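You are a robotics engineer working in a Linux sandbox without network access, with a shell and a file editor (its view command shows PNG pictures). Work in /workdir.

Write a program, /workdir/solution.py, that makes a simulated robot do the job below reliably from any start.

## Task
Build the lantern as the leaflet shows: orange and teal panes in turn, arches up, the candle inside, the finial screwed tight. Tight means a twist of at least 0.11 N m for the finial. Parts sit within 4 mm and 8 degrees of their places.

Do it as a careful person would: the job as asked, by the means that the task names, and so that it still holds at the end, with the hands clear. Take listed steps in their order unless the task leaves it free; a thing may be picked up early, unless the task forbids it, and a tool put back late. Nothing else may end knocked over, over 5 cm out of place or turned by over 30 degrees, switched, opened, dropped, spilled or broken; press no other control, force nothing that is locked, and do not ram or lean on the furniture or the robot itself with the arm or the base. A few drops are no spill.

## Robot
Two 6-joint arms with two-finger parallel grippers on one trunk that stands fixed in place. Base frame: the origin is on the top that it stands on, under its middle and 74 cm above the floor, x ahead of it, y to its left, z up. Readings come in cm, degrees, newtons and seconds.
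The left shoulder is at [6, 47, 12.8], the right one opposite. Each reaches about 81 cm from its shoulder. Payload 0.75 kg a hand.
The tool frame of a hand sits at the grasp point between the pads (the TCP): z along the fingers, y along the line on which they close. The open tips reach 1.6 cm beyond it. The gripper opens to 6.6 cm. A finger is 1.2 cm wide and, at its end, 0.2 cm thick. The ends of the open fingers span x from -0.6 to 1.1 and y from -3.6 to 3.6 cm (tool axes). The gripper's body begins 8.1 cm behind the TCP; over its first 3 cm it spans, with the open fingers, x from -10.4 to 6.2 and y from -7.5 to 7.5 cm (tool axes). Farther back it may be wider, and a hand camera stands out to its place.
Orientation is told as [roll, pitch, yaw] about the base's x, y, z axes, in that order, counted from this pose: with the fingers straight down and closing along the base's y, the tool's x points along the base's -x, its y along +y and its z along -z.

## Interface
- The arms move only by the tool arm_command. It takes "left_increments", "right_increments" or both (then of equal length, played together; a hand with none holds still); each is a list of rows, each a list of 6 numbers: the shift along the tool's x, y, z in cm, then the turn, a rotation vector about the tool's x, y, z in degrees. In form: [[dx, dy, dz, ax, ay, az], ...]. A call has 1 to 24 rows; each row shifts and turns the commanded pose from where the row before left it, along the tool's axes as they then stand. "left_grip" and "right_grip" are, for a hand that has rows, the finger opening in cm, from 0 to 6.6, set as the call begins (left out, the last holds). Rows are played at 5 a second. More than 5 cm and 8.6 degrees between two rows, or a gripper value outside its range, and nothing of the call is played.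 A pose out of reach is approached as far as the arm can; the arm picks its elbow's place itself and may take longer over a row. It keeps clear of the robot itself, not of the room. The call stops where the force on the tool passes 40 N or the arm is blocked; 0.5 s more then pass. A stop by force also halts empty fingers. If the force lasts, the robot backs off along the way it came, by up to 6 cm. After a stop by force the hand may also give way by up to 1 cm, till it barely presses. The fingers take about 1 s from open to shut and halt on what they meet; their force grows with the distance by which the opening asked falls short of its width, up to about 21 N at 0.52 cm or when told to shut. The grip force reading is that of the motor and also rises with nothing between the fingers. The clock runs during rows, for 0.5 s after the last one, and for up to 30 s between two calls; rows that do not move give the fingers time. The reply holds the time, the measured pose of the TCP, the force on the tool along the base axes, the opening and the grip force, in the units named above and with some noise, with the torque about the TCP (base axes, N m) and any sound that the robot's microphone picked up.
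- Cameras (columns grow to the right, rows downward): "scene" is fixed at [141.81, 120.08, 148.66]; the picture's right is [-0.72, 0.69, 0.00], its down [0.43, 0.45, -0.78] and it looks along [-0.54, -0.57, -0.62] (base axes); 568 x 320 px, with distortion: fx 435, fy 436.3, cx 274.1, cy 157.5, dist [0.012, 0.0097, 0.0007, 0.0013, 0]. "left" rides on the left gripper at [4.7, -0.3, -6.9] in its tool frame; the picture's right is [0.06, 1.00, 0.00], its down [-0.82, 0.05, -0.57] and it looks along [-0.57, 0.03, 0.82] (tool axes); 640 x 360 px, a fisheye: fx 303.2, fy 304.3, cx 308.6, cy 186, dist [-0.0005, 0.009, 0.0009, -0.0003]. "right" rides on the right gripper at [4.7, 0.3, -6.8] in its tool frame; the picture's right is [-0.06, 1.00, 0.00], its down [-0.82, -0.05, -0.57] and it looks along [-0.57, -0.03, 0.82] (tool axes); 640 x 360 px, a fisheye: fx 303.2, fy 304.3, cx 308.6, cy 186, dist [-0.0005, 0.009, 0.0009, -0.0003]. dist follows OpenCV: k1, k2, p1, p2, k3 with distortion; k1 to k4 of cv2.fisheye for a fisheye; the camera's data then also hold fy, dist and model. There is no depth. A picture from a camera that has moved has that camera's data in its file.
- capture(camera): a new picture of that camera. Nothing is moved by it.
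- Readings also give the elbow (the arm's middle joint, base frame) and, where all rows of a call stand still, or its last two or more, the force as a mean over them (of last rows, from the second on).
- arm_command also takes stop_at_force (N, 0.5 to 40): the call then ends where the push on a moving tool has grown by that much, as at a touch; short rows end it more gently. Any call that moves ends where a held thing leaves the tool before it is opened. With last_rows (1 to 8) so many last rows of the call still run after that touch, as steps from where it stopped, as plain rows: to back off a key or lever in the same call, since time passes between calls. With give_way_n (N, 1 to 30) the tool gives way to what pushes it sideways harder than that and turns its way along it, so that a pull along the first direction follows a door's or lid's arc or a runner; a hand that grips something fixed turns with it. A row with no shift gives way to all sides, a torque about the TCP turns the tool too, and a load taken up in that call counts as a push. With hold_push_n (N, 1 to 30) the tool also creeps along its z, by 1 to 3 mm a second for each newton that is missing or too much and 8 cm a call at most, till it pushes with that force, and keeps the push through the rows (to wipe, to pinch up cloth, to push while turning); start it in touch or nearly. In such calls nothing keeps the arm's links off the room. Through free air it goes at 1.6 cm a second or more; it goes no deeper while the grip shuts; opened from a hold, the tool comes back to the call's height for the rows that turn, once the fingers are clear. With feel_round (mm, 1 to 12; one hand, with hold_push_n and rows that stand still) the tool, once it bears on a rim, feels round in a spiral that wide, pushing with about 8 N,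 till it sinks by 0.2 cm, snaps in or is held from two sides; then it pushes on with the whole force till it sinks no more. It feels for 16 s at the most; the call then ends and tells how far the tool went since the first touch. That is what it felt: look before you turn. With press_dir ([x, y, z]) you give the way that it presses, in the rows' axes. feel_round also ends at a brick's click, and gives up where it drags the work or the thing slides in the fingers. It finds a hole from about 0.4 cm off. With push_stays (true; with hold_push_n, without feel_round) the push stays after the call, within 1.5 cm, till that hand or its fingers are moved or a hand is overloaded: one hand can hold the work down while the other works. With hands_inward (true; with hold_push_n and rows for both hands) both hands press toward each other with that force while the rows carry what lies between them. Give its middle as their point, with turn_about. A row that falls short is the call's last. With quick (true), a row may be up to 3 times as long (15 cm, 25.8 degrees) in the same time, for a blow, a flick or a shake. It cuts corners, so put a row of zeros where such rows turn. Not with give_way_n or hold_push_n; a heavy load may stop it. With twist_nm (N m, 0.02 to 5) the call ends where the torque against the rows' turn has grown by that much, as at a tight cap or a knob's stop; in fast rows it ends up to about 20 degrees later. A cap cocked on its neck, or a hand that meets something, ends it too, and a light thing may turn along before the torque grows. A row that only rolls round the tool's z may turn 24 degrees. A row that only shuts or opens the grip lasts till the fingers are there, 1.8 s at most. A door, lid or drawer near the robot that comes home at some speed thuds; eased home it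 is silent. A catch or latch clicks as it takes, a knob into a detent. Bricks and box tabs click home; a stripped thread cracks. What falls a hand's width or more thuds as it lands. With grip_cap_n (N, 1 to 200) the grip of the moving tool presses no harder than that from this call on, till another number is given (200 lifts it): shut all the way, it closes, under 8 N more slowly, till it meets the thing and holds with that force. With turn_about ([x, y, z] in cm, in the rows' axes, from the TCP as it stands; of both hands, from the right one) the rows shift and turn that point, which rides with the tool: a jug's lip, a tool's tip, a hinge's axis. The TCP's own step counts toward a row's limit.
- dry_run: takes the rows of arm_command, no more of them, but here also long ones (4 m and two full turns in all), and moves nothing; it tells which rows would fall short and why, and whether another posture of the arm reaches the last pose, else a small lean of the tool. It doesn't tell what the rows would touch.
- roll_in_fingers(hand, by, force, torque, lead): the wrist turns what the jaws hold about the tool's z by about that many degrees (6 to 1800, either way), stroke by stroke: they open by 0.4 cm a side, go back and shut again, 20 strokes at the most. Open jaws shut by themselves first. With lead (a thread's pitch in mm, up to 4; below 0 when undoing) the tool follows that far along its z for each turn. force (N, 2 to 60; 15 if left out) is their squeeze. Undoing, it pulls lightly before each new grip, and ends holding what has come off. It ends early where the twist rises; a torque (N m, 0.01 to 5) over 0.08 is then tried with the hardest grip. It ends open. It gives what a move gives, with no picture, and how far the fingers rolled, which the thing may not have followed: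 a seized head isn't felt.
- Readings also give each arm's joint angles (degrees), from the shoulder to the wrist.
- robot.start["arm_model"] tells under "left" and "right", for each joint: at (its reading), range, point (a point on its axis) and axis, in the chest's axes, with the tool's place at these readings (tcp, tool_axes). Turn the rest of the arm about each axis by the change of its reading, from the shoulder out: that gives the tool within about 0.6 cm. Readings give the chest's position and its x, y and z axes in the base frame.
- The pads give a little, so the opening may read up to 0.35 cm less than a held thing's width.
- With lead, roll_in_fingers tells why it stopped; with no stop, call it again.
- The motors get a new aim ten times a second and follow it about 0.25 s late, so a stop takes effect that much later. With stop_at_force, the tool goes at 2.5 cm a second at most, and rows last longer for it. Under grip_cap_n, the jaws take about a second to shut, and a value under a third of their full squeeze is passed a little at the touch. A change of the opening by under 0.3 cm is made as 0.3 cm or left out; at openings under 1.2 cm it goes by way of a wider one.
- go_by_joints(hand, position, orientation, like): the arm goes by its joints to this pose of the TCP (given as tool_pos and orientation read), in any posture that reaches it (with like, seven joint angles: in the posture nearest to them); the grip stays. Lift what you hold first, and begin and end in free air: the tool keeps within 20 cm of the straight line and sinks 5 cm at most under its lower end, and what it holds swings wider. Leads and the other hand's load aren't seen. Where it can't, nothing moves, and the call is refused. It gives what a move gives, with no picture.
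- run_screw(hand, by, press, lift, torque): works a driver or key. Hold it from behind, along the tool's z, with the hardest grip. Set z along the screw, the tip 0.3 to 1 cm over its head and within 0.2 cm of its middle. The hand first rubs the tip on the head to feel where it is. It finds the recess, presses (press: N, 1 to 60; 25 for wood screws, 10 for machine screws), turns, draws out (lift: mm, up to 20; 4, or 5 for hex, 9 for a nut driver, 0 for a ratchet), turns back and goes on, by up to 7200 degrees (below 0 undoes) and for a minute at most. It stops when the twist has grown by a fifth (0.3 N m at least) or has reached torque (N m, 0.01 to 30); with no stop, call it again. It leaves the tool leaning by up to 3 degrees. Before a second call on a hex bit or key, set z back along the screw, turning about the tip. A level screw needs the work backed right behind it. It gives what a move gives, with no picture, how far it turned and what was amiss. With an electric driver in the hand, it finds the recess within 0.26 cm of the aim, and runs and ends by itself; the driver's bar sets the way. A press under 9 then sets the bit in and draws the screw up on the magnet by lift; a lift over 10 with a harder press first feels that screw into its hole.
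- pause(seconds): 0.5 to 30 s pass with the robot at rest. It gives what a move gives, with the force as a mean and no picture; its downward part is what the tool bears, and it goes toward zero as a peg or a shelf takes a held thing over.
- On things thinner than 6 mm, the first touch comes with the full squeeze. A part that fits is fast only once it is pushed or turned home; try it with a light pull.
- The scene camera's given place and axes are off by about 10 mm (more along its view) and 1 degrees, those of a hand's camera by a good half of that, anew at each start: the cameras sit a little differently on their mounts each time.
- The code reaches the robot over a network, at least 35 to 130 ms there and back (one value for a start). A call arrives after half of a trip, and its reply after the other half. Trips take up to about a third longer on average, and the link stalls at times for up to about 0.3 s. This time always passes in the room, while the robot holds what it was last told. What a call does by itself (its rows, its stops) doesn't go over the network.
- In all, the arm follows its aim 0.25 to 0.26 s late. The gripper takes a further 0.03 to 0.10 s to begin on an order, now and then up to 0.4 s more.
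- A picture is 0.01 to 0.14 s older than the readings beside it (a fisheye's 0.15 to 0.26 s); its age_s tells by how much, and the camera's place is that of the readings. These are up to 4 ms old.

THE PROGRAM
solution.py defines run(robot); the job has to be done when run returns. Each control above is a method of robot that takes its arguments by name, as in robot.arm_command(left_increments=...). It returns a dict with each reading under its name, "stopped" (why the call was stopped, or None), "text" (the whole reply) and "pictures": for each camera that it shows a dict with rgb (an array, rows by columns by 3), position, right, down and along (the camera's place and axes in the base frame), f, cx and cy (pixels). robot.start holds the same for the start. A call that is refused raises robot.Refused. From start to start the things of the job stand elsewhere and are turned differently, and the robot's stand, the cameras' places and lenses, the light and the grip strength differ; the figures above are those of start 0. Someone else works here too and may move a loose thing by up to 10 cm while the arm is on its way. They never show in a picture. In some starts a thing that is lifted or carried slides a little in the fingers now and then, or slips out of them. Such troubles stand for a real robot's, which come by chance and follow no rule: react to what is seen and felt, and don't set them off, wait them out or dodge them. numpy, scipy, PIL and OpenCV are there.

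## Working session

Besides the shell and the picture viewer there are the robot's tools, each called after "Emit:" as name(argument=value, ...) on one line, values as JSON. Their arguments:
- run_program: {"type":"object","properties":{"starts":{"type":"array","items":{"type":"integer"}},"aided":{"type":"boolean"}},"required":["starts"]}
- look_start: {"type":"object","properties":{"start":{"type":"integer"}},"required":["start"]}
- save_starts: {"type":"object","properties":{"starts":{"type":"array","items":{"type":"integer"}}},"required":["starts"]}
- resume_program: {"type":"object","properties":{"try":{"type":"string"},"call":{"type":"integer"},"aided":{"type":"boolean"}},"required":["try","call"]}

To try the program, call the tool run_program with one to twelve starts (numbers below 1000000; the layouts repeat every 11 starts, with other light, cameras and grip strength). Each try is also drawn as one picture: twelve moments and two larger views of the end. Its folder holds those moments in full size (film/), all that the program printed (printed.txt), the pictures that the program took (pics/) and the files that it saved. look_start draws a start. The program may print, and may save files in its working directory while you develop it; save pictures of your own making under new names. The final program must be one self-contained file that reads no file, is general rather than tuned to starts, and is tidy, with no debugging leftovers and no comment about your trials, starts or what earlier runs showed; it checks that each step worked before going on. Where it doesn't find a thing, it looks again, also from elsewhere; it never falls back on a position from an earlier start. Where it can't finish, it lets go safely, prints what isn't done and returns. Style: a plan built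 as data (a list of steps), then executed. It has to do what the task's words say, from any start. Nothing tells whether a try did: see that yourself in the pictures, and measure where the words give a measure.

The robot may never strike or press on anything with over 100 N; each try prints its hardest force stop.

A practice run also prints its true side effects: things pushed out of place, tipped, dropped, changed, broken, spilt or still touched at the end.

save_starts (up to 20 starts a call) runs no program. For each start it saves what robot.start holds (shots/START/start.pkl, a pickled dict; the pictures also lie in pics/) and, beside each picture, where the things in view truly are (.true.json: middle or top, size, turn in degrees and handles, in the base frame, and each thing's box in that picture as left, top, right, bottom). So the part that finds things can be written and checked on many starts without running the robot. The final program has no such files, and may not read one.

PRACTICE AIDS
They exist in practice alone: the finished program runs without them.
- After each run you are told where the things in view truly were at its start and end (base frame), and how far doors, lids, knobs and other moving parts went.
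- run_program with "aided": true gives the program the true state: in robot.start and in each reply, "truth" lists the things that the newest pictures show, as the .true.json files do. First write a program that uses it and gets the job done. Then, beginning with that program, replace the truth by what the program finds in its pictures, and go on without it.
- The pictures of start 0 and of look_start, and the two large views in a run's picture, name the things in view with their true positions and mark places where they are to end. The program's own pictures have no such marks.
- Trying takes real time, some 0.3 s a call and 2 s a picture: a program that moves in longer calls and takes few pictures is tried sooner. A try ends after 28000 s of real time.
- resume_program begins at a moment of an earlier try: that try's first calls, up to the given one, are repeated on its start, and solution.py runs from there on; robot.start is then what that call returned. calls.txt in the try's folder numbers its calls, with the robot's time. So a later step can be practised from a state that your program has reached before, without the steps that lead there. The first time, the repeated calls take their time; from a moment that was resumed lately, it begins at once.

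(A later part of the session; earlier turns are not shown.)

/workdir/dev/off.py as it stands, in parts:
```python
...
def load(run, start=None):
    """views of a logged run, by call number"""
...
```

```bash
cd /workdir && cat src/i_steps.py; cat dev/build.sh dev/log.py dev/main.py
```

```text
# ----------------------------------------------------------------------------
# The steps of the leaflet
# ----------------------------------------------------------------------------

ROOF_SEAT = 12.6
FINIAL_SEATS = [upright(0, 0, ROOF_SEAT + COLLAR_TOP, yaw) for yaw in range(0, 360, 30)]
STROKE = 150                               # the last joint turns this far either way
TIGHT = 0.17                               # N m over the wrist's own friction


class Builder(Hands):
    def base_goal(self):
        """Where the base should stand for each arm to reach its seats; None if it stands well enough."""
        others = Obstacles([s for thing in self.things[1:] for s in thing.solids(without=thing.parts)])
        rim = outline(hexagon(9, 0.5), 2.0, 0.01)[:, :3]
        panes, posts = (self.arm_for(thing).shoulder * [1, 1, 0] for thing in (self.rack, self.block))
        now, moves, turns = self.base.pose, grid(span(6, 0.5), span(12, 0.5), [0.0]), span(24, 3)
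        centres, costs = now[:3, 3] * [1, 1, 0] + moves, []
        towards = np.degrees(np.arctan2(*(panes - centres).T[1::-1]))
        for angle in turns:
            yaw = yaw_of(now) + angle
            aslant = np.radians(30 - np.abs(wrap(yaw - towards, 60)))    # the farthest pane; a slant lets the hand lean
            farthest = np.linalg.norm(panes - centres, axis=1) + 5.6 * (np.cos(aslant) - np.sin(aslant))
            gaps = others.gaps((centres[:, None] + apply(turn(2, yaw), rim)).reshape(-1, 3)).reshape(len(moves), -1).min(1)
            costs.append(2 * np.maximum(farthest - 49.7, 0) ** 2 + 9 * np.maximum(17 - centres[:, 0], 0) ** 2
                         + 2 * np.maximum(np.linalg.norm(posts - centres, axis=1) - 49.7, 0) ** 2
                         + 25 * np.maximum(1.4 - gaps, 0) ** 2 + 0.03 * np.sum(moves ** 2, 1) + 0.4 * np.sqrt(abs(angle)))
        i, j = np.unravel_index(np.argmin(costs), np.shape(costs))
        stay = costs[len(turns) // 2][len(moves) // 2]
        note("  goal", moves[j], turns[i], round(costs[i][j], 1), round(stay, 1))
        return shift(*moves[j]) @ now @ turn(2, turns[i]) if stay > costs[i][j] + 1.5 else None

    def base_handle(self, arm, goal):
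        """A grasp on the base, its width, and the move that it makes: the ring slides it, a socket swings it round."""
        now = self.base.pose
        angle = yaw_of(inverse(now) @ goal)
        ring = hand_pose(0, 0, 1.3, 60 * arm.sign - yaw_of(now)), 4.74, inverse(now) @ goal @ turn(2, -angle)
        points, obstacles, ways = hand_points(4.2), Obstacles(self.solids(self.base)), [(100, *ring)]
        for k, yaw in grid(np.arange(6), [-90, 90]) if abs(angle) >= 8 else ():
            grasp, pivot = turn(2, 60 * k) @ hand_pose(SOCKET_RADIUS, 0, 1.3, yaw), turn(2, 60 * k) @ shift(-4.9)
            move = pivot @ turn(2, angle) @ inverse(pivot)
            cost = sum(awkwardness(arm, T @ grasp, (0, 7), points, obstacles) for T in (now, now @ move))
            ways.append((cost + 3 * np.linalg.norm((now @ move - goal)[:2, 3]), grasp, 2.16, move))
        return min(ways, key=lambda way: way[0])[1:]

    def set_base(self):
        """Slide the base to where both arms reach it."""
        for attempt in range(5):
            goal = self.base_goal()
            if goal is None:
                return
            arm = self.arm_for(self.base)
            grasp, width, move = self.base_handle(arm, goal)
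            self.go(arm, shift(z=7) @ self.base.pose @ grasp, still=1, grip=width + 1.5)
            if not self.sight(self.look(arm), self.base):
                self.seek(self.base)
                continue
            arm.settle(shift(z=2) @ self.base.pose @ grasp, across=0.15, along=0.5, tries=2)
            arm.settle(self.base.pose @ grasp, across=0.25, along=0.3, tries=2)
            if abs(arm.grip(0) - width) < 0.4:
                grasp = inverse(self.base.pose) @ arm.pose
                target = self.base.pose @ move @ grasp
                for _ in range(3):
                    arm.move(target, pace=1.0)
                    if np.linalg.norm((target - arm.pose)[:2, 3]) < 0.4:
                        break
                arm.relax()
                self.base.pose = level(arm.pose @ inverse(grasp))
                note("  slid", _, to_vector(inverse(target) @ arm.pose))
            arm.grip(width + 1.5)
            arm.move(shift(z=7) @ arm.pose, still=1)
            if not self.sight(self.look(arm), self.base, yaw=12):
                self.seek(self.base)

    def add_candle(self):
        self.add(self.candle, None, CANDLE_KIND, "candle", [upright(0, 0, 0.8, yaw) for yaw in range(0, 360, 30)])

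    def add_post(self):
        """The next post goes into the free socket farthest from the arm, so that none is in the way later."""
        shoulder = self.arm_for(self.block).shoulder
        socket = max((k for k in range(6) if ("post", k) not in self.base.parts),
                     key=lambda k: np.linalg.norm((self.base.pose @ SOCKETS[k])[:3, 3] - shoulder))
        key = max(self.block.parts, key=lambda k: np.linalg.norm(self.block.pose_of(k)[:3, 3] - shoulder), default=None)
        self.add(self.block, key, POST_KIND, ("post", socket), [SOCKETS[socket] @ turn(2, 120 * k) for k in range(3)])

    def add_pane(self, colour):
        """Orange panes go into the even slots, teal ones into the odd."""
        slot = next(k for k in range(colour == "teal", 6, 2) if ("pane", k) not in self.base.parts)
        key = min((k for k in self.rack.parts if self.colours[k] == colour),
                  key=lambda k: abs(self.rack.pose_of(k)[1, 3]), default=None)
        self.add(self.rack, key, PANE_KIND, ("pane", slot), [SLOTS[slot], SLOTS[slot] @ turn(2, 180)])

    def add_roof(self):
        """The roof hides the lantern from the hand that holds it, so the empty hand looks first."""
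        seats = [upright(0, 0, ROOF_SEAT, 60 * k) for k in range(6)]
        for attempt in range(3):
            arm = self.arm_for(self.roof)
            grasp, seat = self.choose_grasp(arm, self.roof, None, ROOF_KIND, seats)
            self.go(arm, self.base.pose @ seat @ shift(z=ROOF_KIND.depth + HOVER + 0.3) @ grasp, still=1, grip=ROOF_KIND.opening)
            if self.sight(self.look(arm), self.base):
                break
            self.seek(self.base)
        self.add(self.roof, None, ROOF_KIND, "roof", seats)
        self.tallest = ROOF_SEAT + ROOF_KIND.height

    def bring_finial_near(self):
        """Where the hand can only take the finial aslant, set it down where it can take it from straight above."""
        arm = self.arm_for(self.finial)
        if self.best_grasp(arm, self.finial, None, FINIAL_KIND, FINIAL_SEATS, [0])[0] is not None:
            return
        spots = grid(np.arange(2, 31), -arm.sign * np.arange(12, 42), [1.0])
        spots = spots[np.hypot(*(spots - arm.shoulder)[:, :2].T) > 27]
        room = np.minimum(Obstacles(self.solids(self.finial)).gaps(spots), 6)
        spot = spots[np.argmax(room + 0.4 * np.minimum(np.linalg.norm(spots - self.base.pose[:3, 3], axis=1), 23))]
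        places = [inverse(self.base.pose) @ upright(*spot[:2], 0, yaw) for yaw in range(0, 360, 30)]
        arm, place = self.fetch(self.finial, None, FINIAL_KIND, places)
        self.go(arm, self.carrying(arm, place, 2))
        self.sink(arm, place, 0.7)
        arm.move(self.carrying(arm, place, -0.1), pace=0.3, learn=0, stop_at_force=8)
        self.finial.pose = level(arm.pose @ arm.load.held)
        self.let_go(arm, FINIAL_KIND)

    def wound_back(self, arm, height, held):
        """The pose of the hand over the stud with its last joint at the start of a stroke."""
        poses = [self.base.pose @ FINIAL_SEATS[0] @ upright(0, 0, height, yaw) @ inverse(held) for yaw in range(0, 360, 4)]
        angles = [np.inf if q is None else arm.sign * q[5] for q in map(arm.joints_for, poses)]
        return poses[np.argmin(np.abs(np.array(angles) + STROKE))]

    def set_on_stud(self, arm, seat):
        for count, nudge in enumerate(NUDGES):
            self.line_up(arm, seat, nudge, count == 0)
            self.sink(arm, seat @ shift(*nudge), 0.5)
            self.see_load(arm)
            miss = self.offset(arm, seat)
            note("  on stud", miss)
            if np.hypot(*miss[:2]) < 0.15 and miss[2] < 0.85 and np.hypot(*miss[3:5]) < 3.5:
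                return
            arm.move(self.hovering(arm, seat), pace=1.2, still=1)
        raise Trouble("the finial does not go onto its stud")

    def add_finial(self):
        self.bring_finial_near()
        arm, _ = self.fetch(self.finial, None, FINIAL_KIND, FINIAL_SEATS, [0])
        load, seat = arm.load, inverse(self.base.pose) @ self.wound_back(arm, 0, arm.load.held) @ arm.load.held
        self.set_on_stud(arm, seat)
        arm.load, self.tallest = None, seat[2, 3] + FINIAL_KIND.height + 0.6
        tight = self.screw(arm)
        self.let_go(arm, FINIAL_KIND)
        if not (self.check(arm, FINIAL_KIND, seat) and tight):
            raise Dropped(load)
        self.base.parts["finial"] = FINIAL, seat
        self.park(arm)

    def stroke(self, arm, idle):
        """One clockwise stroke, in small steps while the twist is up. Tells whether the finial got tight."""
        while arm.angle < STROKE - 1:
            free = arm.spin(min(arm.angle + 75, STROKE), 3.5, twist_nm=0.07)
            if free and (len(idle) < 4 or arm.twist < np.median(idle) + 0.065):
                idle.append(arm.twist)
                continue
            note("  rises", np.round(np.median(idle or [0]), 2), arm.q[5].round(1), arm.twist, "S" * bool(arm.reply["stopped"]))
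            twists = [0.0] * 5
            while arm.angle < STROKE + 15 and (len(twists) < 14 or np.mean(twists[-6:]) > 0.045):
                arm.spin(arm.angle + 0.8)
                twists.append(arm.twist - np.median(idle or [0.06]))
                note("   ", arm.q[5].round(1), arm.twist)
                if np.mean(twists[-6:]) > TIGHT or twists[-1] > TIGHT + 0.12:
                    return True
        return False

    def screw(self, arm):
        """Turn the finial stroke by stroke. Tells whether it got tight."""
        idle, held = [], inverse(FINIAL_KIND.grasp(0, 0))
        for stroke in range(16):
            if self.stroke(arm, idle):
                note("  tight", stroke, arm.angle.round())
                return True
            arm.relax()
            arm.grip(3.8)
            arm.spin(-STROKE)
            arm.settle(self.wound_back(arm, max(0.5 - 0.06 * stroke, 0.15), held), across=0.1, along=0.2, tries=4)
            if abs(arm.grip(0) - FINIAL_KIND.width) > 0.25:
                break
            note("  stroke", stroke, arm.width)
        return False

    def see_roof(self, view, seat):
        """How far a side view shows the roof from its seat, and how much to trust that in each direction."""
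        if self.anchor(view, [], yaw=6).share < 0.5:
            self.seek(self.base)
            raise Trouble("the lantern is not where it was")
        offsets = changes((0.6, 0.15), (0.6, 0.15), (0.3, 0.15), yaw=(24, 2))
        fit = search_pose([view], self.roof.shape(), seat, offsets, [0.4, 0.4, 0.3, 1, 1, 6], keep=3)
        note("  roof", round(fit.share, 2), fit.count, to_vector(inverse(seat) @ fit.pose))
        vdebug([view], self.roof.shape(), seat, fit, [])
        if fit.share < 0.35:
            raise Trouble("the roof is not seen on the posts")
        along = unit(apply(inverse(seat), view.eye) * [1, 1, 0])
        return to_vector(inverse(seat) @ fit.pose)[[0, 1, 5]], np.eye(3) - 0.9 * np.outer(along, along)

    def roof_error(self):
        """Look from both sides at the roof against the rest of the lantern. Gives its pose in the frame of its seat."""
        seat, sightings = self.base.pose @ shift(z=ROOF_SEAT), []
        for arm in self.arms:
            best = polar(0.94, -55 * arm.sign, 0.34)
            self.face(arm, seat[:3, 3], Obstacles(self.solids()), lambda eye: 2 - np.linalg.norm(unit(eye - seat[:3, 3]) - best))
            sightings.append(self.see_roof(self.look(arm), seat))
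        x, y, yaw = np.linalg.solve(sum(trust for _, trust in sightings), sum(trust @ miss for miss, trust in sightings))
        note("  error", np.array([x, y, yaw]), (seat[:3, :3] @ [x, y, 0])[:2])
        self.roof.pose = seat @ upright(x, y, 0, yaw)
        return upright(x, y, 0, yaw)

    def shift_roof(self, move):
        """Take the roof by its collar and move it on the posts."""
        arm = self.arm_for(self.base)
        grasp = ROOF_KIND.grasp(60 * arm.sign - yaw_of(self.roof.pose), 0)
        self.go(arm, arm.raised(self.roof.pose @ grasp, self.tallest + 1.5), still=1, grip=ROOF_KIND.opening)
        fit = search_pose([self.look(arm)], self.roof.shape(), self.roof.pose, changes((1, 0.15), (1, 0.15), yaw=(8, 2)),
                          [0.5, 0.5, 0.3, 0.7, 0.7, 5])
        note("  top", round(fit.share, 2), fit.count, to_vector(inverse(self.roof.pose) @ fit.pose))
        if fit.share > FOUND:
            arm.move(shift(z=0.8) @ fit.pose @ grasp, pace=1.5)
            arm.settle(fit.pose @ grasp, across=0.07, tries=4)
            if abs(arm.grip(0) - ROOF_KIND.width) < 0.2:
                miss = arm.settle(shift(z=0.1) @ fit.pose @ move @ grasp, across=0.06, along=0.3, tries=4)
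                note("  shifted", miss)
            self.let_go(arm, ROOF_KIND)
        self.park(arm)

    def straighten_roof(self):
        """Tightening may turn or shift the roof on the posts; set it back."""
        if "roof" in self.base.parts:
            self.roof.pose, self.roof.parts = self.base.pose_of("roof"), {"finial": (FINIAL, shift(z=COLLAR_TOP))}
            del self.base.parts["roof"], self.base.parts["finial"]
        for tries_left in (3, 2, 1, 0):
            error = self.roof_error()
            if np.hypot(*error[:2, 3]) < 0.2 + 0.1 * (not tries_left) and abs(yaw_of(error)) < 3 + 3 * (not tries_left):
                return
            self.shift_roof(inverse(error))
        raise Trouble("the roof does not sit straight")

    def clear_hands(self):
        for arm in self.arms:
            self.park(arm)

    def empty_hands(self):
        for arm in self.arms:
            if arm.load:
                self.put_back(arm)
            elif arm.reply[arm.side + "_grip_force"] > 10:
                arm.relax()
                arm.grip(min(arm.width + 1.2, 6.6))

    def perform(self, step, arguments):
        """Do a step; if it fails, get its part back onto the table and try again."""
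        for tries_left in (3, 2, 1, 0):
            try:
                return step(self, *arguments)
            except Trouble as trouble:
                note("  TROUBLE", trouble)
                if not tries_left or isinstance(trouble, Blocked):
                    raise
                self.empty_hands()
                if isinstance(trouble, Dropped):
                    self.track_down(trouble.load)

    def give_up(self):
        """Let go safely, and take the hands away."""
        for action in (self.empty_hands, self.clear_hands):
            with suppress(Trouble, self.robot.Refused):
                action()


PLAN = [("look round", Builder.survey, ()),
        ("set the base", Builder.set_base, ()),
        ("the candle", Builder.add_candle, ()),
        *[("post %d" % n, Builder.add_post, ()) for n in range(1, 7)],
        *[("%s pane %d" % (colour, n), Builder.add_pane, (colour,)) for colour in ("orange", "teal") for n in (1, 2, 3)],
        ("the roof", Builder.add_roof, ()),
        ("the finial", Builder.add_finial, ()),
        ("straighten the roof", Builder.straighten_roof, ()),
        ("clear the hands", Builder.clear_hands, ())]


def run(robot):
    builder = Builder(robot)
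    for done, (_, step, arguments) in enumerate(PLAN):
        try:
            builder.perform(step, arguments)
        except (Trouble, robot.Refused) as trouble:
            builder.give_up()
            print("Stopped: %s. Not done: %s." % (trouble, ", ".join(name for name, _, _ in PLAN[done:])))
            return
    print("The lantern is built.")
#!/bin/bash
cd /workdir; cat src/a_geom.py src/a_dev.py src/[b-y]_*.py dev/log.py dev/main.py $1 > solution.py; python -c "import ast;ast.parse(open('solution.py').read())"


# ---- development harness ----
import pickle, copy, traceback, time
np.set_printoptions(suppress=True, precision=2, linewidth=170)
LOG = dict(calls=[], views=[], states=[])
class Proxy:
    def __init__(s, robot, first=0): s._r, s.n, s.last = robot, first, robot.start; s.start, s.Refused = robot.start, robot.Refused
    def __getattr__(s, name):
        def call(**kw):
            r = getattr(s._r, name)(**kw); s.n += 1
            LOG['calls'].append((s.n, name, kw, {k: v for k, v in r.items() if k != 'pictures'}))
            s.last = r
            if r.get('stopped'): note('  STOPPED', r['stopped'])
            odd = [l for l in r['text'].split('\n') if l and not l.startswith(('left_', 'right_', 'time', 'chest', 'truth', 'left joints', 'right joints'))]
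            if odd and name != 'capture': LOG.setdefault('odd', []).append((s.n, odd))
            return r
        return call
_init, _fit = View.__init__, fit_pose
def _init2(self, picture, arm):
    _init(self, picture, arm)
    self.rec = dict(n=getattr(arm.robot, 'n', 0), side=arm.side, q=self.q, width=self.width, errors=arm.errors.copy(), eye=arm.eye.copy(), fits=[], shoulder=arm.shoulder,
                    pic={k: v for k, v in picture.items() if k != 'rgb'}, truth=getattr(arm.robot, 'last', {}).get('truth'))
    self.rec['load'] = arm.load and (arm.load.kind.name, arm.load.held.copy())
    LOG['views'].append(self.rec)
def fit_pose(views, shape, T, *a, **k):
    f = _fit(views, shape, T, *a, **k)
    name = [n for n, s in globals().items() if s is shape]
    for v in views: v.rec['fits'].append((name[0] if name else None, inverse(v.camera) @ f.pose, f.share, f.count))
    return f
View.__init__ = _init2
def dump(): pickle.dump(LOG, open('log.pkl', 'wb')); open('notes.txt', 'w').write('\n'.join(NOTES) + '\n')
def note(*words): NOTES.append(('%d' % CUR[0].n) + ' '.join(str(w) for w in words))
CUR = []; EMPTY = Shape()
vnote = note
def vdebug(views, shape, T, fit, blockers):
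  for view in views: view.rec['debug'] = dict(hand=view.hand, shape=dict(shape.__dict__), T=T, pose=fit.pose, share=fit.share, blockers=[b.astype(np.float32) for b in blockers], lantern=(CUR[1].base.pose, {k: ([n for n, g in globals().items() if g is s][0], t) for k, (s, t) in CUR[1].base.parts.items()}))
def _plain(o, memo):
    if isinstance(o, (Arm, Thing, Builder)):
        if id(o) not in memo:
            memo[id(o)] = d = {'__cls': type(o).__name__}; d.update({k: _plain(v, memo) for k, v in o.__dict__.items()})
        return memo[id(o)]
    if isinstance(o, Proxy): return '__robot'
    if isinstance(o, (Shape, Kind)): return '__g' + ([n for n, g in globals().items() if g is o] + ['EMPTY'])[0]
    if isinstance(o, (list, tuple)): return type(o)(_plain(x, memo) for x in o)
    if isinstance(o, dict): return {k: _plain(v, memo) for k, v in o.items() if k != 'pictures'}
    if isinstance(o, View): return None
    return o
def _rich(o, memo, robot):
    if isinstance(o, dict) and '__cls' in o:
        if id(o) not in memo:
            c = globals()[o['__cls']]; memo[id(o)] = x = c.__new__(c); x.__dict__.update({k: _rich(v, memo, robot) for k, v in o.items() if k != '__cls'})
        return memo[id(o)]
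    if isinstance(o, str) and o == '__robot': return robot
    if isinstance(o, str) and o.startswith('__g'): return globals()[o[3:]]
    if isinstance(o, (list, tuple)): return type(o)(_rich(x, memo, robot) for x in o)
    if isinstance(o, dict): return {k: _rich(v, memo, robot) for k, v in o.items()}
    return o
def save(b, tag):
    LOG['states'].append((b.robot.n, tag, pickle.dumps(_plain(b, {})))); NOTES.append('== state %d %s t=%.0f' % (b.robot.n, tag, max(a.reply['time'] for a in b.arms)))
def restore(robot, run, n, start='*'):
    import glob
    S = pickle.load(open(glob.glob('/workdir/runs/%03d_start%s/log.pkl' % (run, start))[0], 'rb'))['states']; robot.n = n
    return _rich(pickle.loads([s for s in S if s[0] == n][-1][2]), {}, robot)
def truth(b, name, near=99):
    return [(t['centre'], t['yaw'], t['tilt'], t['foot_top_z']) for t in b.robot.last.get('truth', []) if name in t['name'] and abs(t['centre'][1]) < near]
def extra(arm): return [l for l in arm.reply['text'].split('\n') if not l.startswith(('left_', 'right_', 'time', 'chest', 'left joints', 'right joints'))]
def run(robot):
    robot = Proxy(robot); CUR[:] = [robot]; LOG['start'] = dict(robot.start, pictures={k: {a: c for a, c in p.items() if a != 'rgb'} for k, p in robot.start['pictures'].items()})
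    try: main(robot)
    except Exception: note(traceback.format_exc()); print([n for n in NOTES if '--' in n[:6]][-1:], traceback.format_exc()[-260:])
    finally: dump()
def main(robot):
    b = Builder(robot); go_on(b, 0)
def go_on(b, first):
    CUR[1:] = [b]
    for k, (name, step, args) in list(enumerate(PLAN))[first:]:
        note('--', name)
        try: b.perform(step, args)
        except Trouble: note(traceback.format_exc()); b.give_up(); raise
        b.step = k; save(b, name)
    print('DONE', [n for n in NOTES if 'TROUBLE' in n or 'STOPPED' in n and 'torque' not in n])
```

```bash
cd /workdir && ls runs/041_start257 runs/041_start261; tail -8 runs/041_start257/calls.txt; cat runs/041_start257/printed.txt | tail; for s in 261 262; do echo == $s; grep -n -m1 -A28 'set the base' runs/041_start$s/notes.txt | cut -c1-170; done; free -m
```

```text
runs/041_start257:
calls.txt
film
film.png
pics
printed.txt
solution.py

runs/041_start261:
calls.txt
film
film.png
log.pkl
notes.txt
pics
printed.txt
solution.py
53 131.6 s arm_command
54 133.8 s arm_command
55 135.2 s arm_command
56 135.9 s arm_command
57 136.7 s arm_command
58 137.6 s arm_command
59 139.2 s arm_command
60 139.2 s capture
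== 261
34:47-- set the base
35-47  goal [-2.   2.5  0. ] 0 0.6 24.9
36-49  sight base 0.95 253 [-0.02 -0.06 -0.02 -0.22  0.07 -0.1 ]
37-54  STOPPED stopped in row 1 (right hand): the force on the tool passed its limit at 47 N (the readings are from after the stop); the commanded pose is now the measure
38-56  sight base 0.15 37 [-0.5   1.75  0.05  0.43  0.01 -1.41]
39-66  find base [(0.94, [16.8, 7.6]), (0.93, [16.8, 5.2]), (0.36, [16.4, 10.0])]
40-66  locate base 0.94 [17.03  7.13]
41-66  goal [ 0.  -5.5  0. ] 0 1.4 70.5
42-70  sight base 0.91 248 [-0.19  0.31 -0.02 -0.   -0.46  0.07]
43-77  slid 2 [ 0.05  0.58  0.15 -0.4   0.27 -0.34]
44-80  sight base 0.87 231 [-0.07  0.2   0.05 -0.13 -0.41 -1.27]
45-80  goal [ 0.  -0.5  0. ] 0 0.6 1.2
46-== state 80 set the base t=185
47-80-- the candle
48-81  grasp 0.0 0 105
49-85  sight candle 0.67 64 [ 0.24 -0.26 -0.11 -0.04  0.02  0.  ]
50-89  width 3.65 [ 0.03 -0.02  0.03  0.03 -0.07  0.15]
51-92  watch 1.87 [35. 10. 14.] 36
52-95  sight base 0.92 131 [-0.03  0.   -0.07 -0.07  0.53 -0.15]
53-96  anchor 0.84 318 [-0.37 -0.15  0.16 -0.33 -0.26  0.26]
54-96  held 0.71 120 [-0.04 -0.02 -0.05 -0.02  0.68 -0.05] near 0.71
55-98  sight base 0.87 103 [ 0.04  0.02  0.08 -0.13 -0.31 -0.02]
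56-99  anchor 0.84 296 [-0.39 -0.19  0.14 -0.34 -0.05  0.22]
57-99  held 0.81 134 [-0.01  0.   -0.01 -0.04 -0.42 -0.  ] near 0.81
58-99  hover [-0.   -0.14  2.48 -0.09  0.34  0.04]
59-104  settled [ 0.02  0.01  1.58 -0.12 -0.08  0.06]
60-105  sink 0.87 [-0.09  0.03  1.07  0.26  0.22  0.05] 
61-106  sight base 0.89 110 [-0.01  0.04  0.01 -0.01 -0.03 -0.02]
62-107  anchor 0.79 263 [-0.37 -0.26  0.21 -0.38 -0.07  0.05]
== 262
38:72-- set the base
39-72  goal [2. 7. 0.] 3 8.1 120.4
40-74  sight base 0.94 263 [-0.95 -0.7  -0.    0.05  0.08  0.05]
41-77  STOPPED stopped in row 1 (right hand): the force on the tool passed its limit at 45 N (the readings are from after the stop); the commanded pose is now the measure
42-81  sight base 0.17 45 [-1.79 -1.86  0.04  0.35  0.14 -8.21]
43-91  find base [(0.96, [13.2, -10.8])]
44-91  locate base 0.96 [ 13.25 -10.66]
45-91  goal [ 4. 11.  0.] 12 11.3 379.3
46-94  sight base 0.99 253 [ 0.08 -0.01  0.07  0.06  0.15  0.  ]
47-100  slid 1 [ 0.   -0.08  0.14 -0.04 -0.01  0.1 ]
48-103  sight base 0.96 263 [ 0.11  0.08  0.06 -0.    0.19 -2.75]
49-103  goal [ 3.5 10.5  0. ] 0 9.3 282.4
50-105  sight base 0.91 269 [-0.03  0.08 -0.02 -0.01 -0.2   0.02]
51-112  slid 2 [ 0.28  0.27  0.25  0.04  0.5  -0.68]
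52-115  sight base 0.95 259 [-0.27 -0.1  -0.02  0.03 -0.01  4.96]
53-115  goal [0.5 0.5 0. ] 0 5.5 6.4
54-== state 115 set the base t=244
55-115-- the candle
56-115  grasp 0.0 0 90
57-118  sight candle 0.72 71 [ 0.05  0.2   0.16  0.58 -0.42 -0.  ]
58-122  width 3.64 [-0.03 -0.1  -0.05  0.03 -0.2   0.01]
59-124  watch 1.97 [ 5. 11. 13.] 35
60-126  sight base 0.91 161 [-0.01  0.02 -0.03  0.   -0.13 -0.02]
61-127  anchor 0.76 306 [ 0.08 -0.14  0.24 -0.19 -0.29  0.77]
62-127  held 0.77 124 [ 0.08 -0.1   0.02  0.1   0.77  0.13] near 0.69
63-129  sight base 0.9 150 [-0.05 -0.03 -0.07 -0.03  0.13  0.13]
64-130  anchor 0.78 295 [ 0.12 -0.12  0.35 -0.19 -0.35  0.66]
65-130  held 0.64 105 [-0.01 -0.01 -0.02  0.28  0.19 -0.03] near 0.64
66-130  hover [ 0.15  0.02  2.98 -0.23  0.22 -0.16]
               total        used        free      shared  buff/cache   available
Mem:            3984         342        3380          13         486        3641
Swap:              0           0           0
```

```bash
cd /workdir && cat dev/off.py tmp/t3.py dev/sim.py dev/stats.py dev/ed.py dev/moved.py
```

```text
import os
if os.path.exists('/workdir/tmp/m.png'): os.remove('/workdir/tmp/m.png')
import glob, pickle, copy, json, sys, os
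for _f in sorted(glob.glob('/workdir/src/[a-y]_*.py')): exec(compile(open(_f).read(), _f, 'exec'))
def note(*a): print(*a)
np.set_printoptions(suppress=True, precision=3, linewidth=160)
class FakeRobot:
    def __init__(s, start): s.start = start
def shots(n): return pickle.load(open('/workdir/shots/%d/start.pkl' % n, 'rb'))
def old_views(run, start):
    rb = FakeRobot(shots(start)); arms = {s: Arm(rb, s) for s in ('left', 'right')}; V = {}
    for n, r in pickle.load(open('/workdir/runs/%s/log.pkl' % run, 'rb')):
        side = list(r['pictures'])[0]; arms[side].take(r['move']); V[n] = View(r['pictures'][side], arms[side]); V[n].truth = r.get('truth')
    return arms, V
def overlay(v, items, sc=2, crop=None, gamma=0.7, blockers=None):
    im = cv2.resize(np.clip(255 * (v.rgb[:, :, ::-1] / 255.) ** gamma, 0, 255).astype(np.uint8), None, fx=sc, fy=sc, interpolation=cv2.INTER_CUBIC)
    allp = []
    for (shape, T), col in zip(items, [(0, 255, 0), (255, 0, 255), (255, 255, 0), (0, 0, 255)] * 9):
        E = v.visible(shape, T, blockers or []); uv = v.project(apply(T, E[:, :3])); allp.append(uv)
        for u in uv: cv2.circle(im, tuple(int(x) for x in ((u + .5) * sc - .5) * 16), 13, col, -1, cv2.LINE_AA, 4)
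    if crop is not None:
        if len(crop) == 2:
            c = (np.vstack(allp).min(0) + np.vstack(allp).max(0)) / 2 if len(np.vstack(allp)) else np.array([320, 180])
            x0 = int(np.clip(c[0] - crop[0] / 2, 0, 640 - crop[0])); y0 = int(np.clip(c[1] - crop[1] / 2, 0, 360 - crop[1])); crop = (x0, y0, x0 + crop[0], y0 + crop[1])
        im = im[int(crop[1] * sc):int(crop[1] * sc) + int((crop[3] - crop[1]) * sc), int(crop[0] * sc):int(crop[0] * sc) + int((crop[2] - crop[0]) * sc)]
    return im
def sheet(ims, cols, path='/workdir/tmp/m.png'):
    h = max(i.shape[0] for i in ims); w = max(i.shape[1] for i in ims)
    ims = [cv2.copyMakeBorder(i, 0, h - i.shape[0], 0, w - i.shape[1], 0) for i in ims]
    while len(ims) % cols: ims.append(np.zeros_like(ims[0]))
    cv2.imwrite(path, np.vstack([np.hstack(ims[i:i + cols]) for i in range(0, len(ims), cols)]))
def cal_views():
    arms, V = old_views('005_start4', 4)
    for s, (e, eye) in pickle.load(open('/workdir/tmp/cal4.pkl', 'rb')).items(): arms[s].errors, arms[s].eye = e, eye
    for v in V.values(): v.locate()
    return arms, V
def zoom(v, point, w, h, sc, items=(), gamma=0.7):
    c = v.project(np.array(point, float)); x0 = int(np.clip(c[0] - w / 2, 0, 640 - w)); y0 = int(np.clip(c[1] - h / 2, 0, 360 - h))
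    return overlay(v, items, sc, (x0, y0, x0 + w, y0 + h), gamma)
def load(run, start=None):
    """views of a logged run, by call number"""
    run = glob.glob('/workdir/runs/%03d_start%s' % (run, '*' if start is None else start))[0]; L = pickle.load(open(run + '/log.pkl', 'rb')); rb = FakeRobot(shots(0))
    if L.get('start') and 'arm_model' in L['start'] and L['start']['pictures']: rb = FakeRobot(L['start'])
    L['dir'] = run
    caps = [c[0] for c in L['calls'] if c[1] == 'capture']; allf = sorted(glob.glob(run + '/pics/*.png'), key=lambda f: int(os.path.basename(f).split('_')[0]))
    files = dict(zip(caps, allf[len(allf) - len(caps):]))
    class VS(dict):
        def __missing__(s, n):
            r = recs[n]; a = Arm(rb, r['side']); a.q, a.width, a.errors, a.eye = r['q'], r['width'], r['errors'], r['eye']
            if 'shoulder' in r: a.shoulder = r['shoulder']
            v = View(dict(r['pic'], rgb=cv2.imread(files[n] if n in files else '%s/pics/000_%s.png' % (run, r['side']))[:, :, ::-1].copy()), a); v.rec = r; s[n] = v
            return v
    recs = {r['n']: r for r in L['views']}; V = VS(); V.ns = sorted(recs); V.recs = recs
    return L, V
def fitted(v, last=True):
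    F = [f for f in v.rec['fits'] if f[0] in globals()]
    best = {}
    for f in F: best[f[0], tuple(np.round((v.camera @ f[1])[:2, 3] / 2.5))] = f
    return [(globals()[f[0]], v.camera @ f[1]) for f in best.values()]
def show(V, ns, cols=2, sc=1.25, crop=None, fits=True):
    ims = []
    for n in ns:
        im = overlay(V[n], fitted(V[n]) if fits else [], sc, crop).copy()
        cv2.putText(im, '%d ' % n + ' '.join('%s %.2f' % (f[0], f[2]) for f in V[n].rec['fits'][-3:]), (3, 14), 0, 0.45, (0, 255, 255), 1); ims.append(im)
    sheet(ims, cols)

def replay(run, start):
    """fresh arms and views (sharing the arms) of a logged run"""
    L, V = load(run, start); b = Builder(FakeRobot(L['start'])); arms = {a.side: a for a in b.arms}; out = []
    for r in L['views']:
        a = arms[r['side']]; a.q, a.width = r['q'], r['width']
        rgb = V[r['n']].rgb if r['n'] else cv2.imread('%s/pics/000_%s.png' % (L['dir'], r['side']))[:, :, ::-1].copy()
        v = View(dict(r['pic'], rgb=rgb), a); v.rec = r; out.append(v)
    tr = {}
    for r in L['views']:
        for t in r['truth'] or []: tr[t['name'], round(t['centre'][0]), round(t['centre'][1])] = t
    return b, out, list(tr.values())
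def held_poses(L, V, kindname='PANE'):
    pass

def dbg(V, n):
    v = V[n]; d = v.rec['debug']; v.locate(); v.locate(d['hand'] @ inverse(v.hand)); s = Shape(); s.__dict__.update(d['shape'])
    lan = Thing('base', BASE, 60, {k: (globals()[a], t) for k, (a, t) in d['lantern'][1].items()}, d['lantern'][0])
    return v, s, d, lan
def showd(V, ns, cols=3, sc=2, crop=(260, 250), lantern=False):
    ims = []
    for n in ns:
        v, s, d, lan = dbg(V, n)
        im = overlay(v, [(s, d['pose'])] + [(lan.shape(), lan.pose)] * lantern, sc, crop, blockers=v.fingers + ([] if lantern else d['blockers'])).copy()
        cv2.putText(im, '%d %.2f' % (n, d['share']), (3, 14), 0, 0.5, (0, 255, 255), 1); ims.append(im)
    sheet(ims, cols)

def partpose(V, n):
    """view, fitted pose of the held part, its prior pose"""
    v, s, d, lan = dbg(V, n); nxt = [m for m in V.ns if m >= n - 1 and V.recs[m].get('load')][0]; held = V.recs[nxt]['load'][1]
    return v, d, lan
exec(open('/workdir/dev/off.py').read())
run,s,a,b=map(int,sys.argv[1:5]); side=sys.argv[5]
L,V=load(run,s)
for n,name,kw,r in L['calls']:
    if a<=n<=b and name=='arm_command':
        print(n,len(kw[side+'_increments']),kw.get(side+'_grip',''),r[side+'_tool_pos'],r[side+'_joint angles'][-1],'F',r[side+'_wrist_force'],'T',r[side+'_torque'],r[side+'_gripper_width'],r[side+'_grip_force'], [l for l in r['text'].split('\n') if 'sound' in l or 'heard' in l])
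"""kinematic dry run of the planner: perfect arm, perfect sight"""
exec(open('/workdir/dev/off.py').read())
import time
LAY={}; V=len(sys.argv)>2
for st in range(110,121):
    L=pickle.load(open('/workdir/runs/028_start%d/log.pkl'%st,'rb')); tr={}
    for t in L['start']['truth']+[t for r in L['views'] for t in r['truth'] or []]: tr[t['name'], round(t['centre'][0]), round(t['centre'][1])] = t
    tr=list(tr.values()); g=lambda n:[t for t in tr if n in t['name']]; P=lambda n:upright(*np.mean([t['centre'][:2] for t in g(n)],0),0,g(n)[0]['yaw'])
    LAY[st%11]=dict(start=L['start'],base=P('lantern base'),candle=P('candle'),finial=P('finial'),roof=P('roof'),block=P('lantern post'),rack=P(' pane'))
class Sim(Builder):
    def look(s,arm): arm.hand=arm.pose; return arm
    def sight(s,*a,**k): return True
    def see_part(s,v,thing,key,kind): s.kind=kind; s.ex=(thing,key); return thing.pose_of(key)
    def see_load(s,*a): return True
    def side_view(s,arm): return arm
    def check(s,*a): return True
    def screw(s,*a): return True
    def straighten_roof(s): pass
    def locate(s,*a): return True
def play(self,aims,grip=None,**o):
    b=self.b
    if grip is not None: self.width=grip if grip else (b.kind.width if b.kind else self.width-1.5)
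    obs=Obstacles(b.solids(*b.ex) if b.ex[1] in b.ex[0].parts or b.ex[1] is None else b.solids()); hp=hand_points(self.width); other=b.arms[self is b.arms[0]]
    for aim in aims:
        for q in np.linspace(self.q,aim,3)[1:]:
            P=self.pose_at(q); b.gap=min(b.gap,obs.gaps(apply(P,hp)).min()) if b.kind else b.gap; b.lean[self.sign>0]=max(b.lean[self.sign>0],self.lean(q))
            if V and b.kind and obs.gaps(apply(P,hp)).min()<-0.25: print('   hand',b.step,P[:3,3].round(1),apply(P,hp)[obs.gaps(apply(P,hp)).argmin()].round(1),obs.gaps(apply(P,hp)).min().round(1))
            if V and self.load and np.linalg.norm((P-self.pose)[:2,3])>0.3 and len(aims)>6:
                pts=apply(P@self.load.held,self.load.kind.shape.lines[::3,:3]); g=obs.gaps(pts)
                if g.min()<0.3: print('   load',b.step,P[:3,3].round(1),pts[g.argmin()].round(1),g.min().round(1))
            if self.load and np.linalg.norm((P-self.pose)[:2,3])>0.3 and len(aims)>6: b.lgap=min(b.lgap,obs.gaps(apply(P@self.load.held,self.load.kind.shape.lines[::3,:3])).min())
            g=Obstacles(moved_solids(other.pose,[HAND_HULL])).gaps(apply(P,hp)).min(); b.agap=min(b.agap,g)
            if V and g<2.5: print('   arms',b.step,self.side,self.load is not None,P[:3,3].round(1),other.pose[:3,3].round(1),g.round(1))
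        self.q=self.aim=aim.copy()
    self.reply={'stopped':None}; return True
Arm.play=play; Arm.gets_to=lambda *a: True
def simulate(k,lay,verbose=False):
    global note
    out=[]; note=lambda *a:out.append(a)
    b=Sim(FakeRobot(lay['start'])); b.kind=None; b.ex=(Thing('',MAST,0),None); b.lean=[0,0]; b.agap=99; b.gap=b.lgap=9
    for n in ('base','candle','finial','roof','block','rack'): getattr(b,n).pose=lay[n].copy()
    for a in b.arms: a.b=b
    b.colours={i:'orange' if r<3 else 'teal' for r,i in enumerate(sorted(range(6),key=lambda i:abs(b.rack.pose_of(i)[1,3])))}
    for a in sorted(b.arms,key=lambda a:-abs(a.pose[1,3])): b.park(a)
    for a in b.arms:
        for l in LOOKOUTS: b.look_round(a,l)
    line='%s survey lean %.1f'%(k,max(b.lean))
    for a in b.arms: a.room=MOST_ROOM if -a.sign*lay['start']['pictures']['scene']['position'][1]>70 else 10 if (a is b.arm_for(b.rack))!=(k==7) else 13.5
    line+=' room%s'%[a.room for a in b.arms]; t0=time.time()
    for name,f,args in PLAN[1:]:
        b.gap=b.lgap=9; out.clear(); b.step=name
        try: getattr(b,f.__name__)(*args)
        except Trouble as e: import traceback; line+=' TROUBLE %s %s'%(name,[(f.name,f.lineno) for f in traceback.extract_tb(e.__traceback__)][2:]); break
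        G=[o for o in out if o[0]=='  grasp']
        if name=='set the base': line+=' base%s'%np.r_[b.base.pose[:2,3],wrap(yaw_of(b.base.pose)-yaw_of(lay['base']))].round(1)
        elif G: line+=' %s%s:%.0f/p%d'%(name.split()[-1][0] if name[:3]=='the' else name[0],'*'*(len(G)-1),G[-1][1],G[-1][2])+('!h%.1f'%b.gap if b.gap<0.25 else '')+('!l%.1f'%b.lgap if b.lgap<0.3 else '')+''.join('<%.1f>'%o[1] for o in out if o[0]=='  watch')
    print(line,'lean',np.round(b.lean,1),'arms %.0f'%b.agap,'%.0fs'%(time.time()-t0),flush=True)
if __name__=='__main__':
    for k in eval(sys.argv[1]): simulate(k,LAY[k])
import sys, re, glob, numpy as np, collections
np.set_printoptions(suppress=True, precision=2, linewidth=170)
def rows(pats):
    for pat in pats:
        for f in sorted(glob.glob('/workdir/runs/%s/notes.txt' % pat)):
            step = ''
            for l in open(f):
                m = re.match(r'(\d+)-- (.*)', l)
                if m: step = re.sub(r'orange |teal |the | \d', '', m.group(2)); continue
                m = re.match(r'(\d+)  ([a-z][a-z ]*[a-z]) ([-\d. ]*)\[([^\]]*)\]', l)
                if m:
                    try: yield f.split('/')[3], int(m.group(1)), step, m.group(2), [float(x) for x in m.group(3).split()], np.array([float(x) for x in m.group(4).split()])
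                    except ValueError: pass
if __name__ == '__main__':
    D = collections.defaultdict(list)
    for run, n, step, what, pre, v in rows(sys.argv[2:]):
        if re.match(sys.argv[1], what) and what != 'pane': D[step, what + (' %.1f' % pre[0] if what == 'sink' else '')].append(np.r_[pre[:1] or [0], v])
    for k, v in sorted(D.items()):
        v = np.array(v); print('%-28s n=%3d' % (' '.join(k), len(v)), 'min0 %.2f' % v[:, 0].min(), 'med', np.median(v[:, 1:], 0), 'maxdev', np.abs(v - np.median(v, 0)).max(0)[1:])
def sub(path, old, new):
    path = '/workdir/src/' + path; s = open(path).read(); assert s.count(old) == 1, (path, old, s.count(old)); open(path, 'w').write(s.replace(old, new))
def between(path, first, last, new):
    """replace from first up to (not including) last"""
    path = '/workdir/src/' + path; s = open(path).read(); i = s.index(first); j = s.index(last, i + 1) if last else len(s); open(path, 'w').write(s[:i] + new + s[j:])
import pickle,glob,sys,numpy as np
for pat in sys.argv[1:]:
  for f in sorted(glob.glob('/workdir/runs/%s/log.pkl'%pat)):
    L=pickle.load(open(f,'rb')); last={}; out=[]
    st=[(s[0],s[1]) for s in L['states']]
    for n,name,kw,r in L['calls']:
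        for t in r.get('truth') or []:
            k=t['name']
            if 'post' in k and 'block' not in k or ' pane' in k: continue
            c=np.array(t['centre'])
            if k in last and np.linalg.norm(c[:2]-last[k][1][:2])>1.5 and abs(c[2]-last[k][1][2])<.3 and (k!='lantern base' or n>st[min(1,len(st)-1)][0] or n<=st[0][0]) and (c[2]<4.3 or 'leaf' in k):
                out.append('%s %s->%s calls %d-%d (%s)'%(k,last[k][1][:2],c[:2],last[k][0],n,[s[1] for s in st if s[0]>=n][:1]))
            last[k]=n,c
    if out: print(f.split('/')[3],out)
```

```bash
cd /workdir && python tmp/t3.py 41 261 47 57 right | cut -c1-200; python tmp/t3.py 41 262 73 82 right | cut -c1-200; python - <<'E'
import pickle
for s,ns in ((261,(49,56)),(262,(74,81))):
    L=pickle.load(open('/workdir/runs/041_start%d/log.pkl'%s,'rb'))
    for n,name,kw,r in L['calls']:
        if ns[0]-2<=n<=ns[1]+1:
            print(s,n,name,round(r.get('time',0),1),[(t['centre'],t['yaw']) for t in r.get('truth') or [] if t['name']=='lantern base'])
E
```

```text
48 19 6.24 [19.81, -1.07, 9.4] 17.4 F [0.8, 3.2, 4.5] T [-0.26, -0.01, -0.02] 6.21 0.0 []
50 3  [19.65, -1.27, 4.56] 17.7 F [2.0, 1.4, 4.1] T [-0.25, 0.0, 0.02] 6.21 0.2 []
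51 1  [19.63, -1.06, 3.91] 15.2 F [0.6, -4.2, 25.8] T [-0.23, 0.89, 0.32] 6.1 0.0 []
52 1  [19.63, -1.05, 3.91] 15.2 F [-1.2, -12.2, 35.0] T [-0.18, 1.27, 0.57] 6.1 0.0 []
53 1 0.0 [17.72, 0.05, 3.91] 19.8 F [-7.9, -6.7, 28.0] T [0.09, 0.27, -0.12] 0.0 17.0 []
54 1 6.24 [20.0, -1.2, 3.95] 16.8 F [-0.5, 0.7, 0.7] T [-0.05, -0.08, 0.0] 4.7 0.1 []
55 5  [19.86, -1.25, 10.45] 17.2 F [0.5, 1.4, -6.2] T [0.29, 0.03, 0.02] 4.5 0.0 []
57 17  [10.51, -25.43, 28.48] -4.8 F [1.0, 8.9, 2.5] T [0.28, -0.13, 0.0] 4.5 0.0 []
73 17 6.24 [14.9, -5.48, 10.05] 17.1 F [-0.2, 0.9, 5.3] T [-0.35, -0.01, 0.04] 6.2 0.0 []
75 3  [14.64, -6.58, 5.02] 17.5 F [0.7, 0.7, 5.2] T [-0.29, 0.02, 0.03] 6.2 0.0 []
76 1  [14.67, -6.37, 4.28] 19.2 F [-1.7, -4.4, 28.9] T [-1.09, -0.61, -0.35] 6.28 1.8 []
77 1  [14.7, -6.37, 4.3] 19.2 F [0.2, 1.6, 1.8] T [-0.01, -0.22, 0.04] 6.24 0.4 []
78 1 0.0 [14.68, -6.37, 4.3] 19.4 F [-0.3, -1.9, -0.3] T [0.21, 0.04, 0.01] 0.0 18.5 []
79 1 6.24 [14.63, -6.35, 4.31] 19.2 F [-1.0, -2.8, -0.5] T [0.05, -0.06, 0.0] 6.24 0.0 []
80 5  [14.55, -6.34, 10.98] 19.0 F [0.7, 0.9, -6.3] T [0.3, -0.12, 0.01] 6.24 0.0 []
82 15  [9.47, -25.61, 28.21] -9.1 F [1.5, 7.0, 3.5] T [0.36, 0.06, 0.01] 6.24 0.0 []
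261 47 capture 0 [([18.8, -1.0, 1.3], 94.0)]
261 48 arm_command 128.7 [([18.8, -1.0, 1.3], 94.0)]
261 49 capture 0 [([18.8, -1.0, 1.3], 94.0)]
261 50 arm_command 130.2 [([18.0, 2.0, 1.3], 95.0)]
261 51 arm_command 131.0 [([16.5, 7.2, 1.3], 93.0)]
261 52 arm_command 131.8 [([16.5, 7.3, 1.3], 93.0)]
261 53 arm_command 133.5 [([16.5, 7.3, 1.3], 93.0)]
261 54 arm_command 134.8 [([16.5, 7.3, 1.3], 93.0)]
261 55 arm_command 136.4 [([16.5, 7.3, 1.3], 93.0)]
261 56 capture 0 [([16.5, 7.3, 1.3], 93.0)]
261 57 arm_command 144.1 [([16.5, 7.3, 1.3], 93.0)]
262 72 capture 0 [([15.0, -5.7, 1.3], 92.0)]
262 73 arm_command 181.6 [([14.4, -7.3, 1.3], 92.0)]
262 74 capture 0 [([13.8, -9.1, 1.3], 91.0)]
262 75 arm_command 184.2 [([13.1, -10.9, 1.3], 91.0)]
262 76 arm_command 185.0 [([13.1, -10.9, 1.3], 91.0)]
262 77 arm_command 186.2 [([13.1, -10.9, 1.3], 91.0)]
262 78 arm_command 187.7 [([13.1, -10.9, 1.3], 91.0)]
262 79 arm_command 189.3 [([13.1, -10.9, 1.3], 91.0)]
262 80 arm_command 190.9 [([13.1, -10.9, 1.3], 91.0)]
262 81 capture 0 [([13.1, -10.9, 1.3], 91.0)]
262 82 arm_command 197.3 [([13.1, -10.9, 1.3], 91.0)]
```

```bash
cd /workdir && for s in 255 259 258 261 262; do echo == $s; grep -A45 'rises' runs/041_start$s/notes.txt | awk '/rises|tight|stroke/{print; next} /^[0-9]+    /{printf "%s ", $3} ' | cut -c1-330; done
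```

```text
== 255
634  rises 0.04 72.8 0.11 
0.09 0.03 0.03 0.09 0.07 0.11 0.07 0.06 0.1 0.08 0.03 652  stroke 3 2.58
663  stroke 4 2.57
675  stroke 5 2.43
686  stroke 6 2.58
687  rises 0.04 -87.4 -0.05 S
0.04 0.08 0.13 0.15 0.18 0.18 0.15 0.16 0.18 0.23 0.22 0.21 0.21 0.22 701  tight 7 -76.0
== 259
698  rises 0.04 -74.8 0.04 S
0.09 0.13 0.17 0.16 0.16 0.19 0.16 0.18 0.16 0.2 0.22 0.2 0.17 0.21 0.21 0.2 0.21 0.25 0.24 717  tight 7 -60.0
== 258
662  rises 0.03 -150.3 0.1 
0.08 0.06 0.07 0.02 0.08 0.08 0.06 0.05 0.07 679  stroke 4 2.52
689  stroke 5 2.61
699  stroke 6 2.49
701  rises 0.03 57.9 -0.01 S
0.04 0.04 0.2 0.15 0.21 0.16 0.25 0.23 0.23 710  tight 7 -51.0
== 261
681  rises 0.06 -95.0 -0.05 S
0.09 0.17 0.2 0.22 0.2 0.15 0.16 0.22 0.22 0.19 0.22 0.16 0.19 0.19 0.19 0.12 0.2 0.17 0.19 0.17 0.15 0.17 0.2 0.19 0.23 0.23 0.25 0.23 0.22 0.23 711  tight 7 -71.0
== 262
707  rises 0.03 -74.7 0.1 
0.1 0.13 0.1 0.12 0.08 0.1 0.12 0.15 0.16 0.14 0.14 0.18 0.16 0.17 0.18 0.22 0.2 0.17 0.2 0.25 727  tight 7 -58.0
```

```bash
cd /workdir
python dev/moved.py '03*' '04*' 2>&1 | cut -c1-220
cat > tmp/t5.py <<'E'
import pickle,glob,re,sys,numpy as np
np.set_printoptions(suppress=True,precision=1,linewidth=170)
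out={}
for f in sorted(glob.glob('/workdir/runs/04[01]*/log.pkl')+glob.glob('/workdir/runs/039*/log.pkl')):
    L=pickle.load(open(f,'rb')); C={c[0]:c for c in L['calls']}
    step=''
    for l in open(f.replace('log.pkl','notes.txt')):
        m=re.match(r'(\d+)-- (.*)',l)
        if m: step=re.sub(r'orange |teal |the | \d','',m.group(2))
        m=re.match(r'(\d+)  width',l)
        if m:
            n=int(m.group(1)); k=n
            while C[k][1]!='capture': k-=1
            side=C[k][2]['camera']
            seq=[C[j] for j in range(k-1,n) if C[j][1]=='arm_command']
            F=np.array([c[3][side+'_wrist_force'] for c in seq]); z=np.array([c[3][side+'_tool_pos'][2] for c in seq])
            i=np.argmin(np.diff(z)); out.setdefault(step,[]).append([F[i,2],F[i+1,2],F[i+1,2]-F[i,2],np.linalg.norm(F[i+1]-F[i]),F[i+1:,2].max()-F[i,2]])
for k,v in out.items():
    v=np.array(v); print(k,len(v),'med',np.median(v,0),'max',v.max(0),'min',v.min(0))
E
python tmp/t5.py
```

```text
031_start216 ["finial [  3.1 -15.4]->[  8.9 -19.3] calls 362-363 (['the finial'])"]
034_start227 ["lantern roof [ 5.9 26.2]->[ 2.6 17.2] calls 366-367 (['the roof'])"]
034_start228 ["finial [  1.6 -14.7]->[  9.9 -16.4] calls 419-420 (['the finial'])"]
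038_start235 ["lantern roof [ 21.1 -26.4]->[ 21.9 -23.5] calls 153-154 (['post 1'])", "lantern roof [ 21.9 -23.5]->[ 22.9 -20.1] calls 154-155 (['post 1'])"]
039_start247 ["lantern leaflet [47.5 -0.7]->[49.  -0.8] calls 21-189 (['post 3'])"]
040_start254 ["lantern roof [ 2.8 20. ]->[-2.4 22.7] calls 82-83 (['the candle'])", "lantern roof [-2.4 22.7]->[-5.3 24.1] calls 83-84 (['the candle'])"]
candle 17 med [-1.2  4.4  6.1  8.1  6.8] max [ 5.4  6.1  9.2 12.8  9.5] min [-5.2  3.1 -2.3  0.8 -1. ]
post 96 med [4.2 4.5 0.3 2.3 0.6] max [ 5.7  6.  10.3 12.6 10.3] min [-5.1  1.6 -1.4  0.3 -0.9]
pane 96 med [4.7 4.7 0.1 1.3 0.3] max [ 5.9  6.  10.4 13.7 10.4] min [-5.6 -0.2 -5.7  0.3 -1.4]
roof 16 med [4.2 4.5 0.3 1.8 0.8] max [ 5.2  5.4  8.8 13.4  8.8] min [-4.   2.9 -2.3  0.5 -1. ]
finial 25 med [4.2 4.9 0.9 1.8 0.9] max [ 5.6  6.  12.3 12.7 12.3] min [-6.8  3.2 -0.5  0.3 -0.5]
```

```bash
cd /workdir && python - <<'E'
import pickle,glob,numpy as np
for st in range(110,121):
    L=pickle.load(open('/workdir/runs/028_start%d/log.pkl'%st,'rb')); tr={}
    for t in L['start']['truth']+[t for r in L['views'] for t in r['truth'] or []]: tr[t['name']]=t
    t=tr.get('lantern leaflet'); print(st%11, t and {k:v for k,v in t.items() if k not in('name','box','boxes')})
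    if st==110: print(list(tr))
L=pickle.load(open('/workdir/runs/039_start247/log.pkl','rb')); last=None
for n,name,kw,r in L['calls']:
    for t in r.get('truth') or []:
        if 'leaf' in t['name'] and (t['centre'],t['yaw'],t['tilt'])!=last: last=t['centre'],t['yaw'],t['tilt']; print(n,last)
E
grep watch runs/039_start247/notes.txt | head -8
```

```text
0 None
['lantern base', 'lantern post', 'orange pane', 'teal pane', 'battery candle', 'lantern roof', 'finial']
1 None
2 None
3 None
4 None
5 None
6 None
7 None
8 None
9 None
10 None
16 ([47.5, -0.7, 13.3], -99.0, 0)
189 ([49.0, -0.8, 13.3], -96.0, 0)
84  watch 1.87 [ 10. -19.  13.] 69
114  watch 1.92 [ 22. -23.  13.] 71
147  watch 1.8 [  6. -20.  13.] 48
178  watch 1.87 [38. -8. 13.] 77
211  watch 1.52 [ 13. -21.  13.] 62
241  watch 2.29 [  8. -10.  12.] 90
272  watch 1.28 [31. -9. 13.] 47
300  watch 2.22 [27. 15. 18.] 58
```

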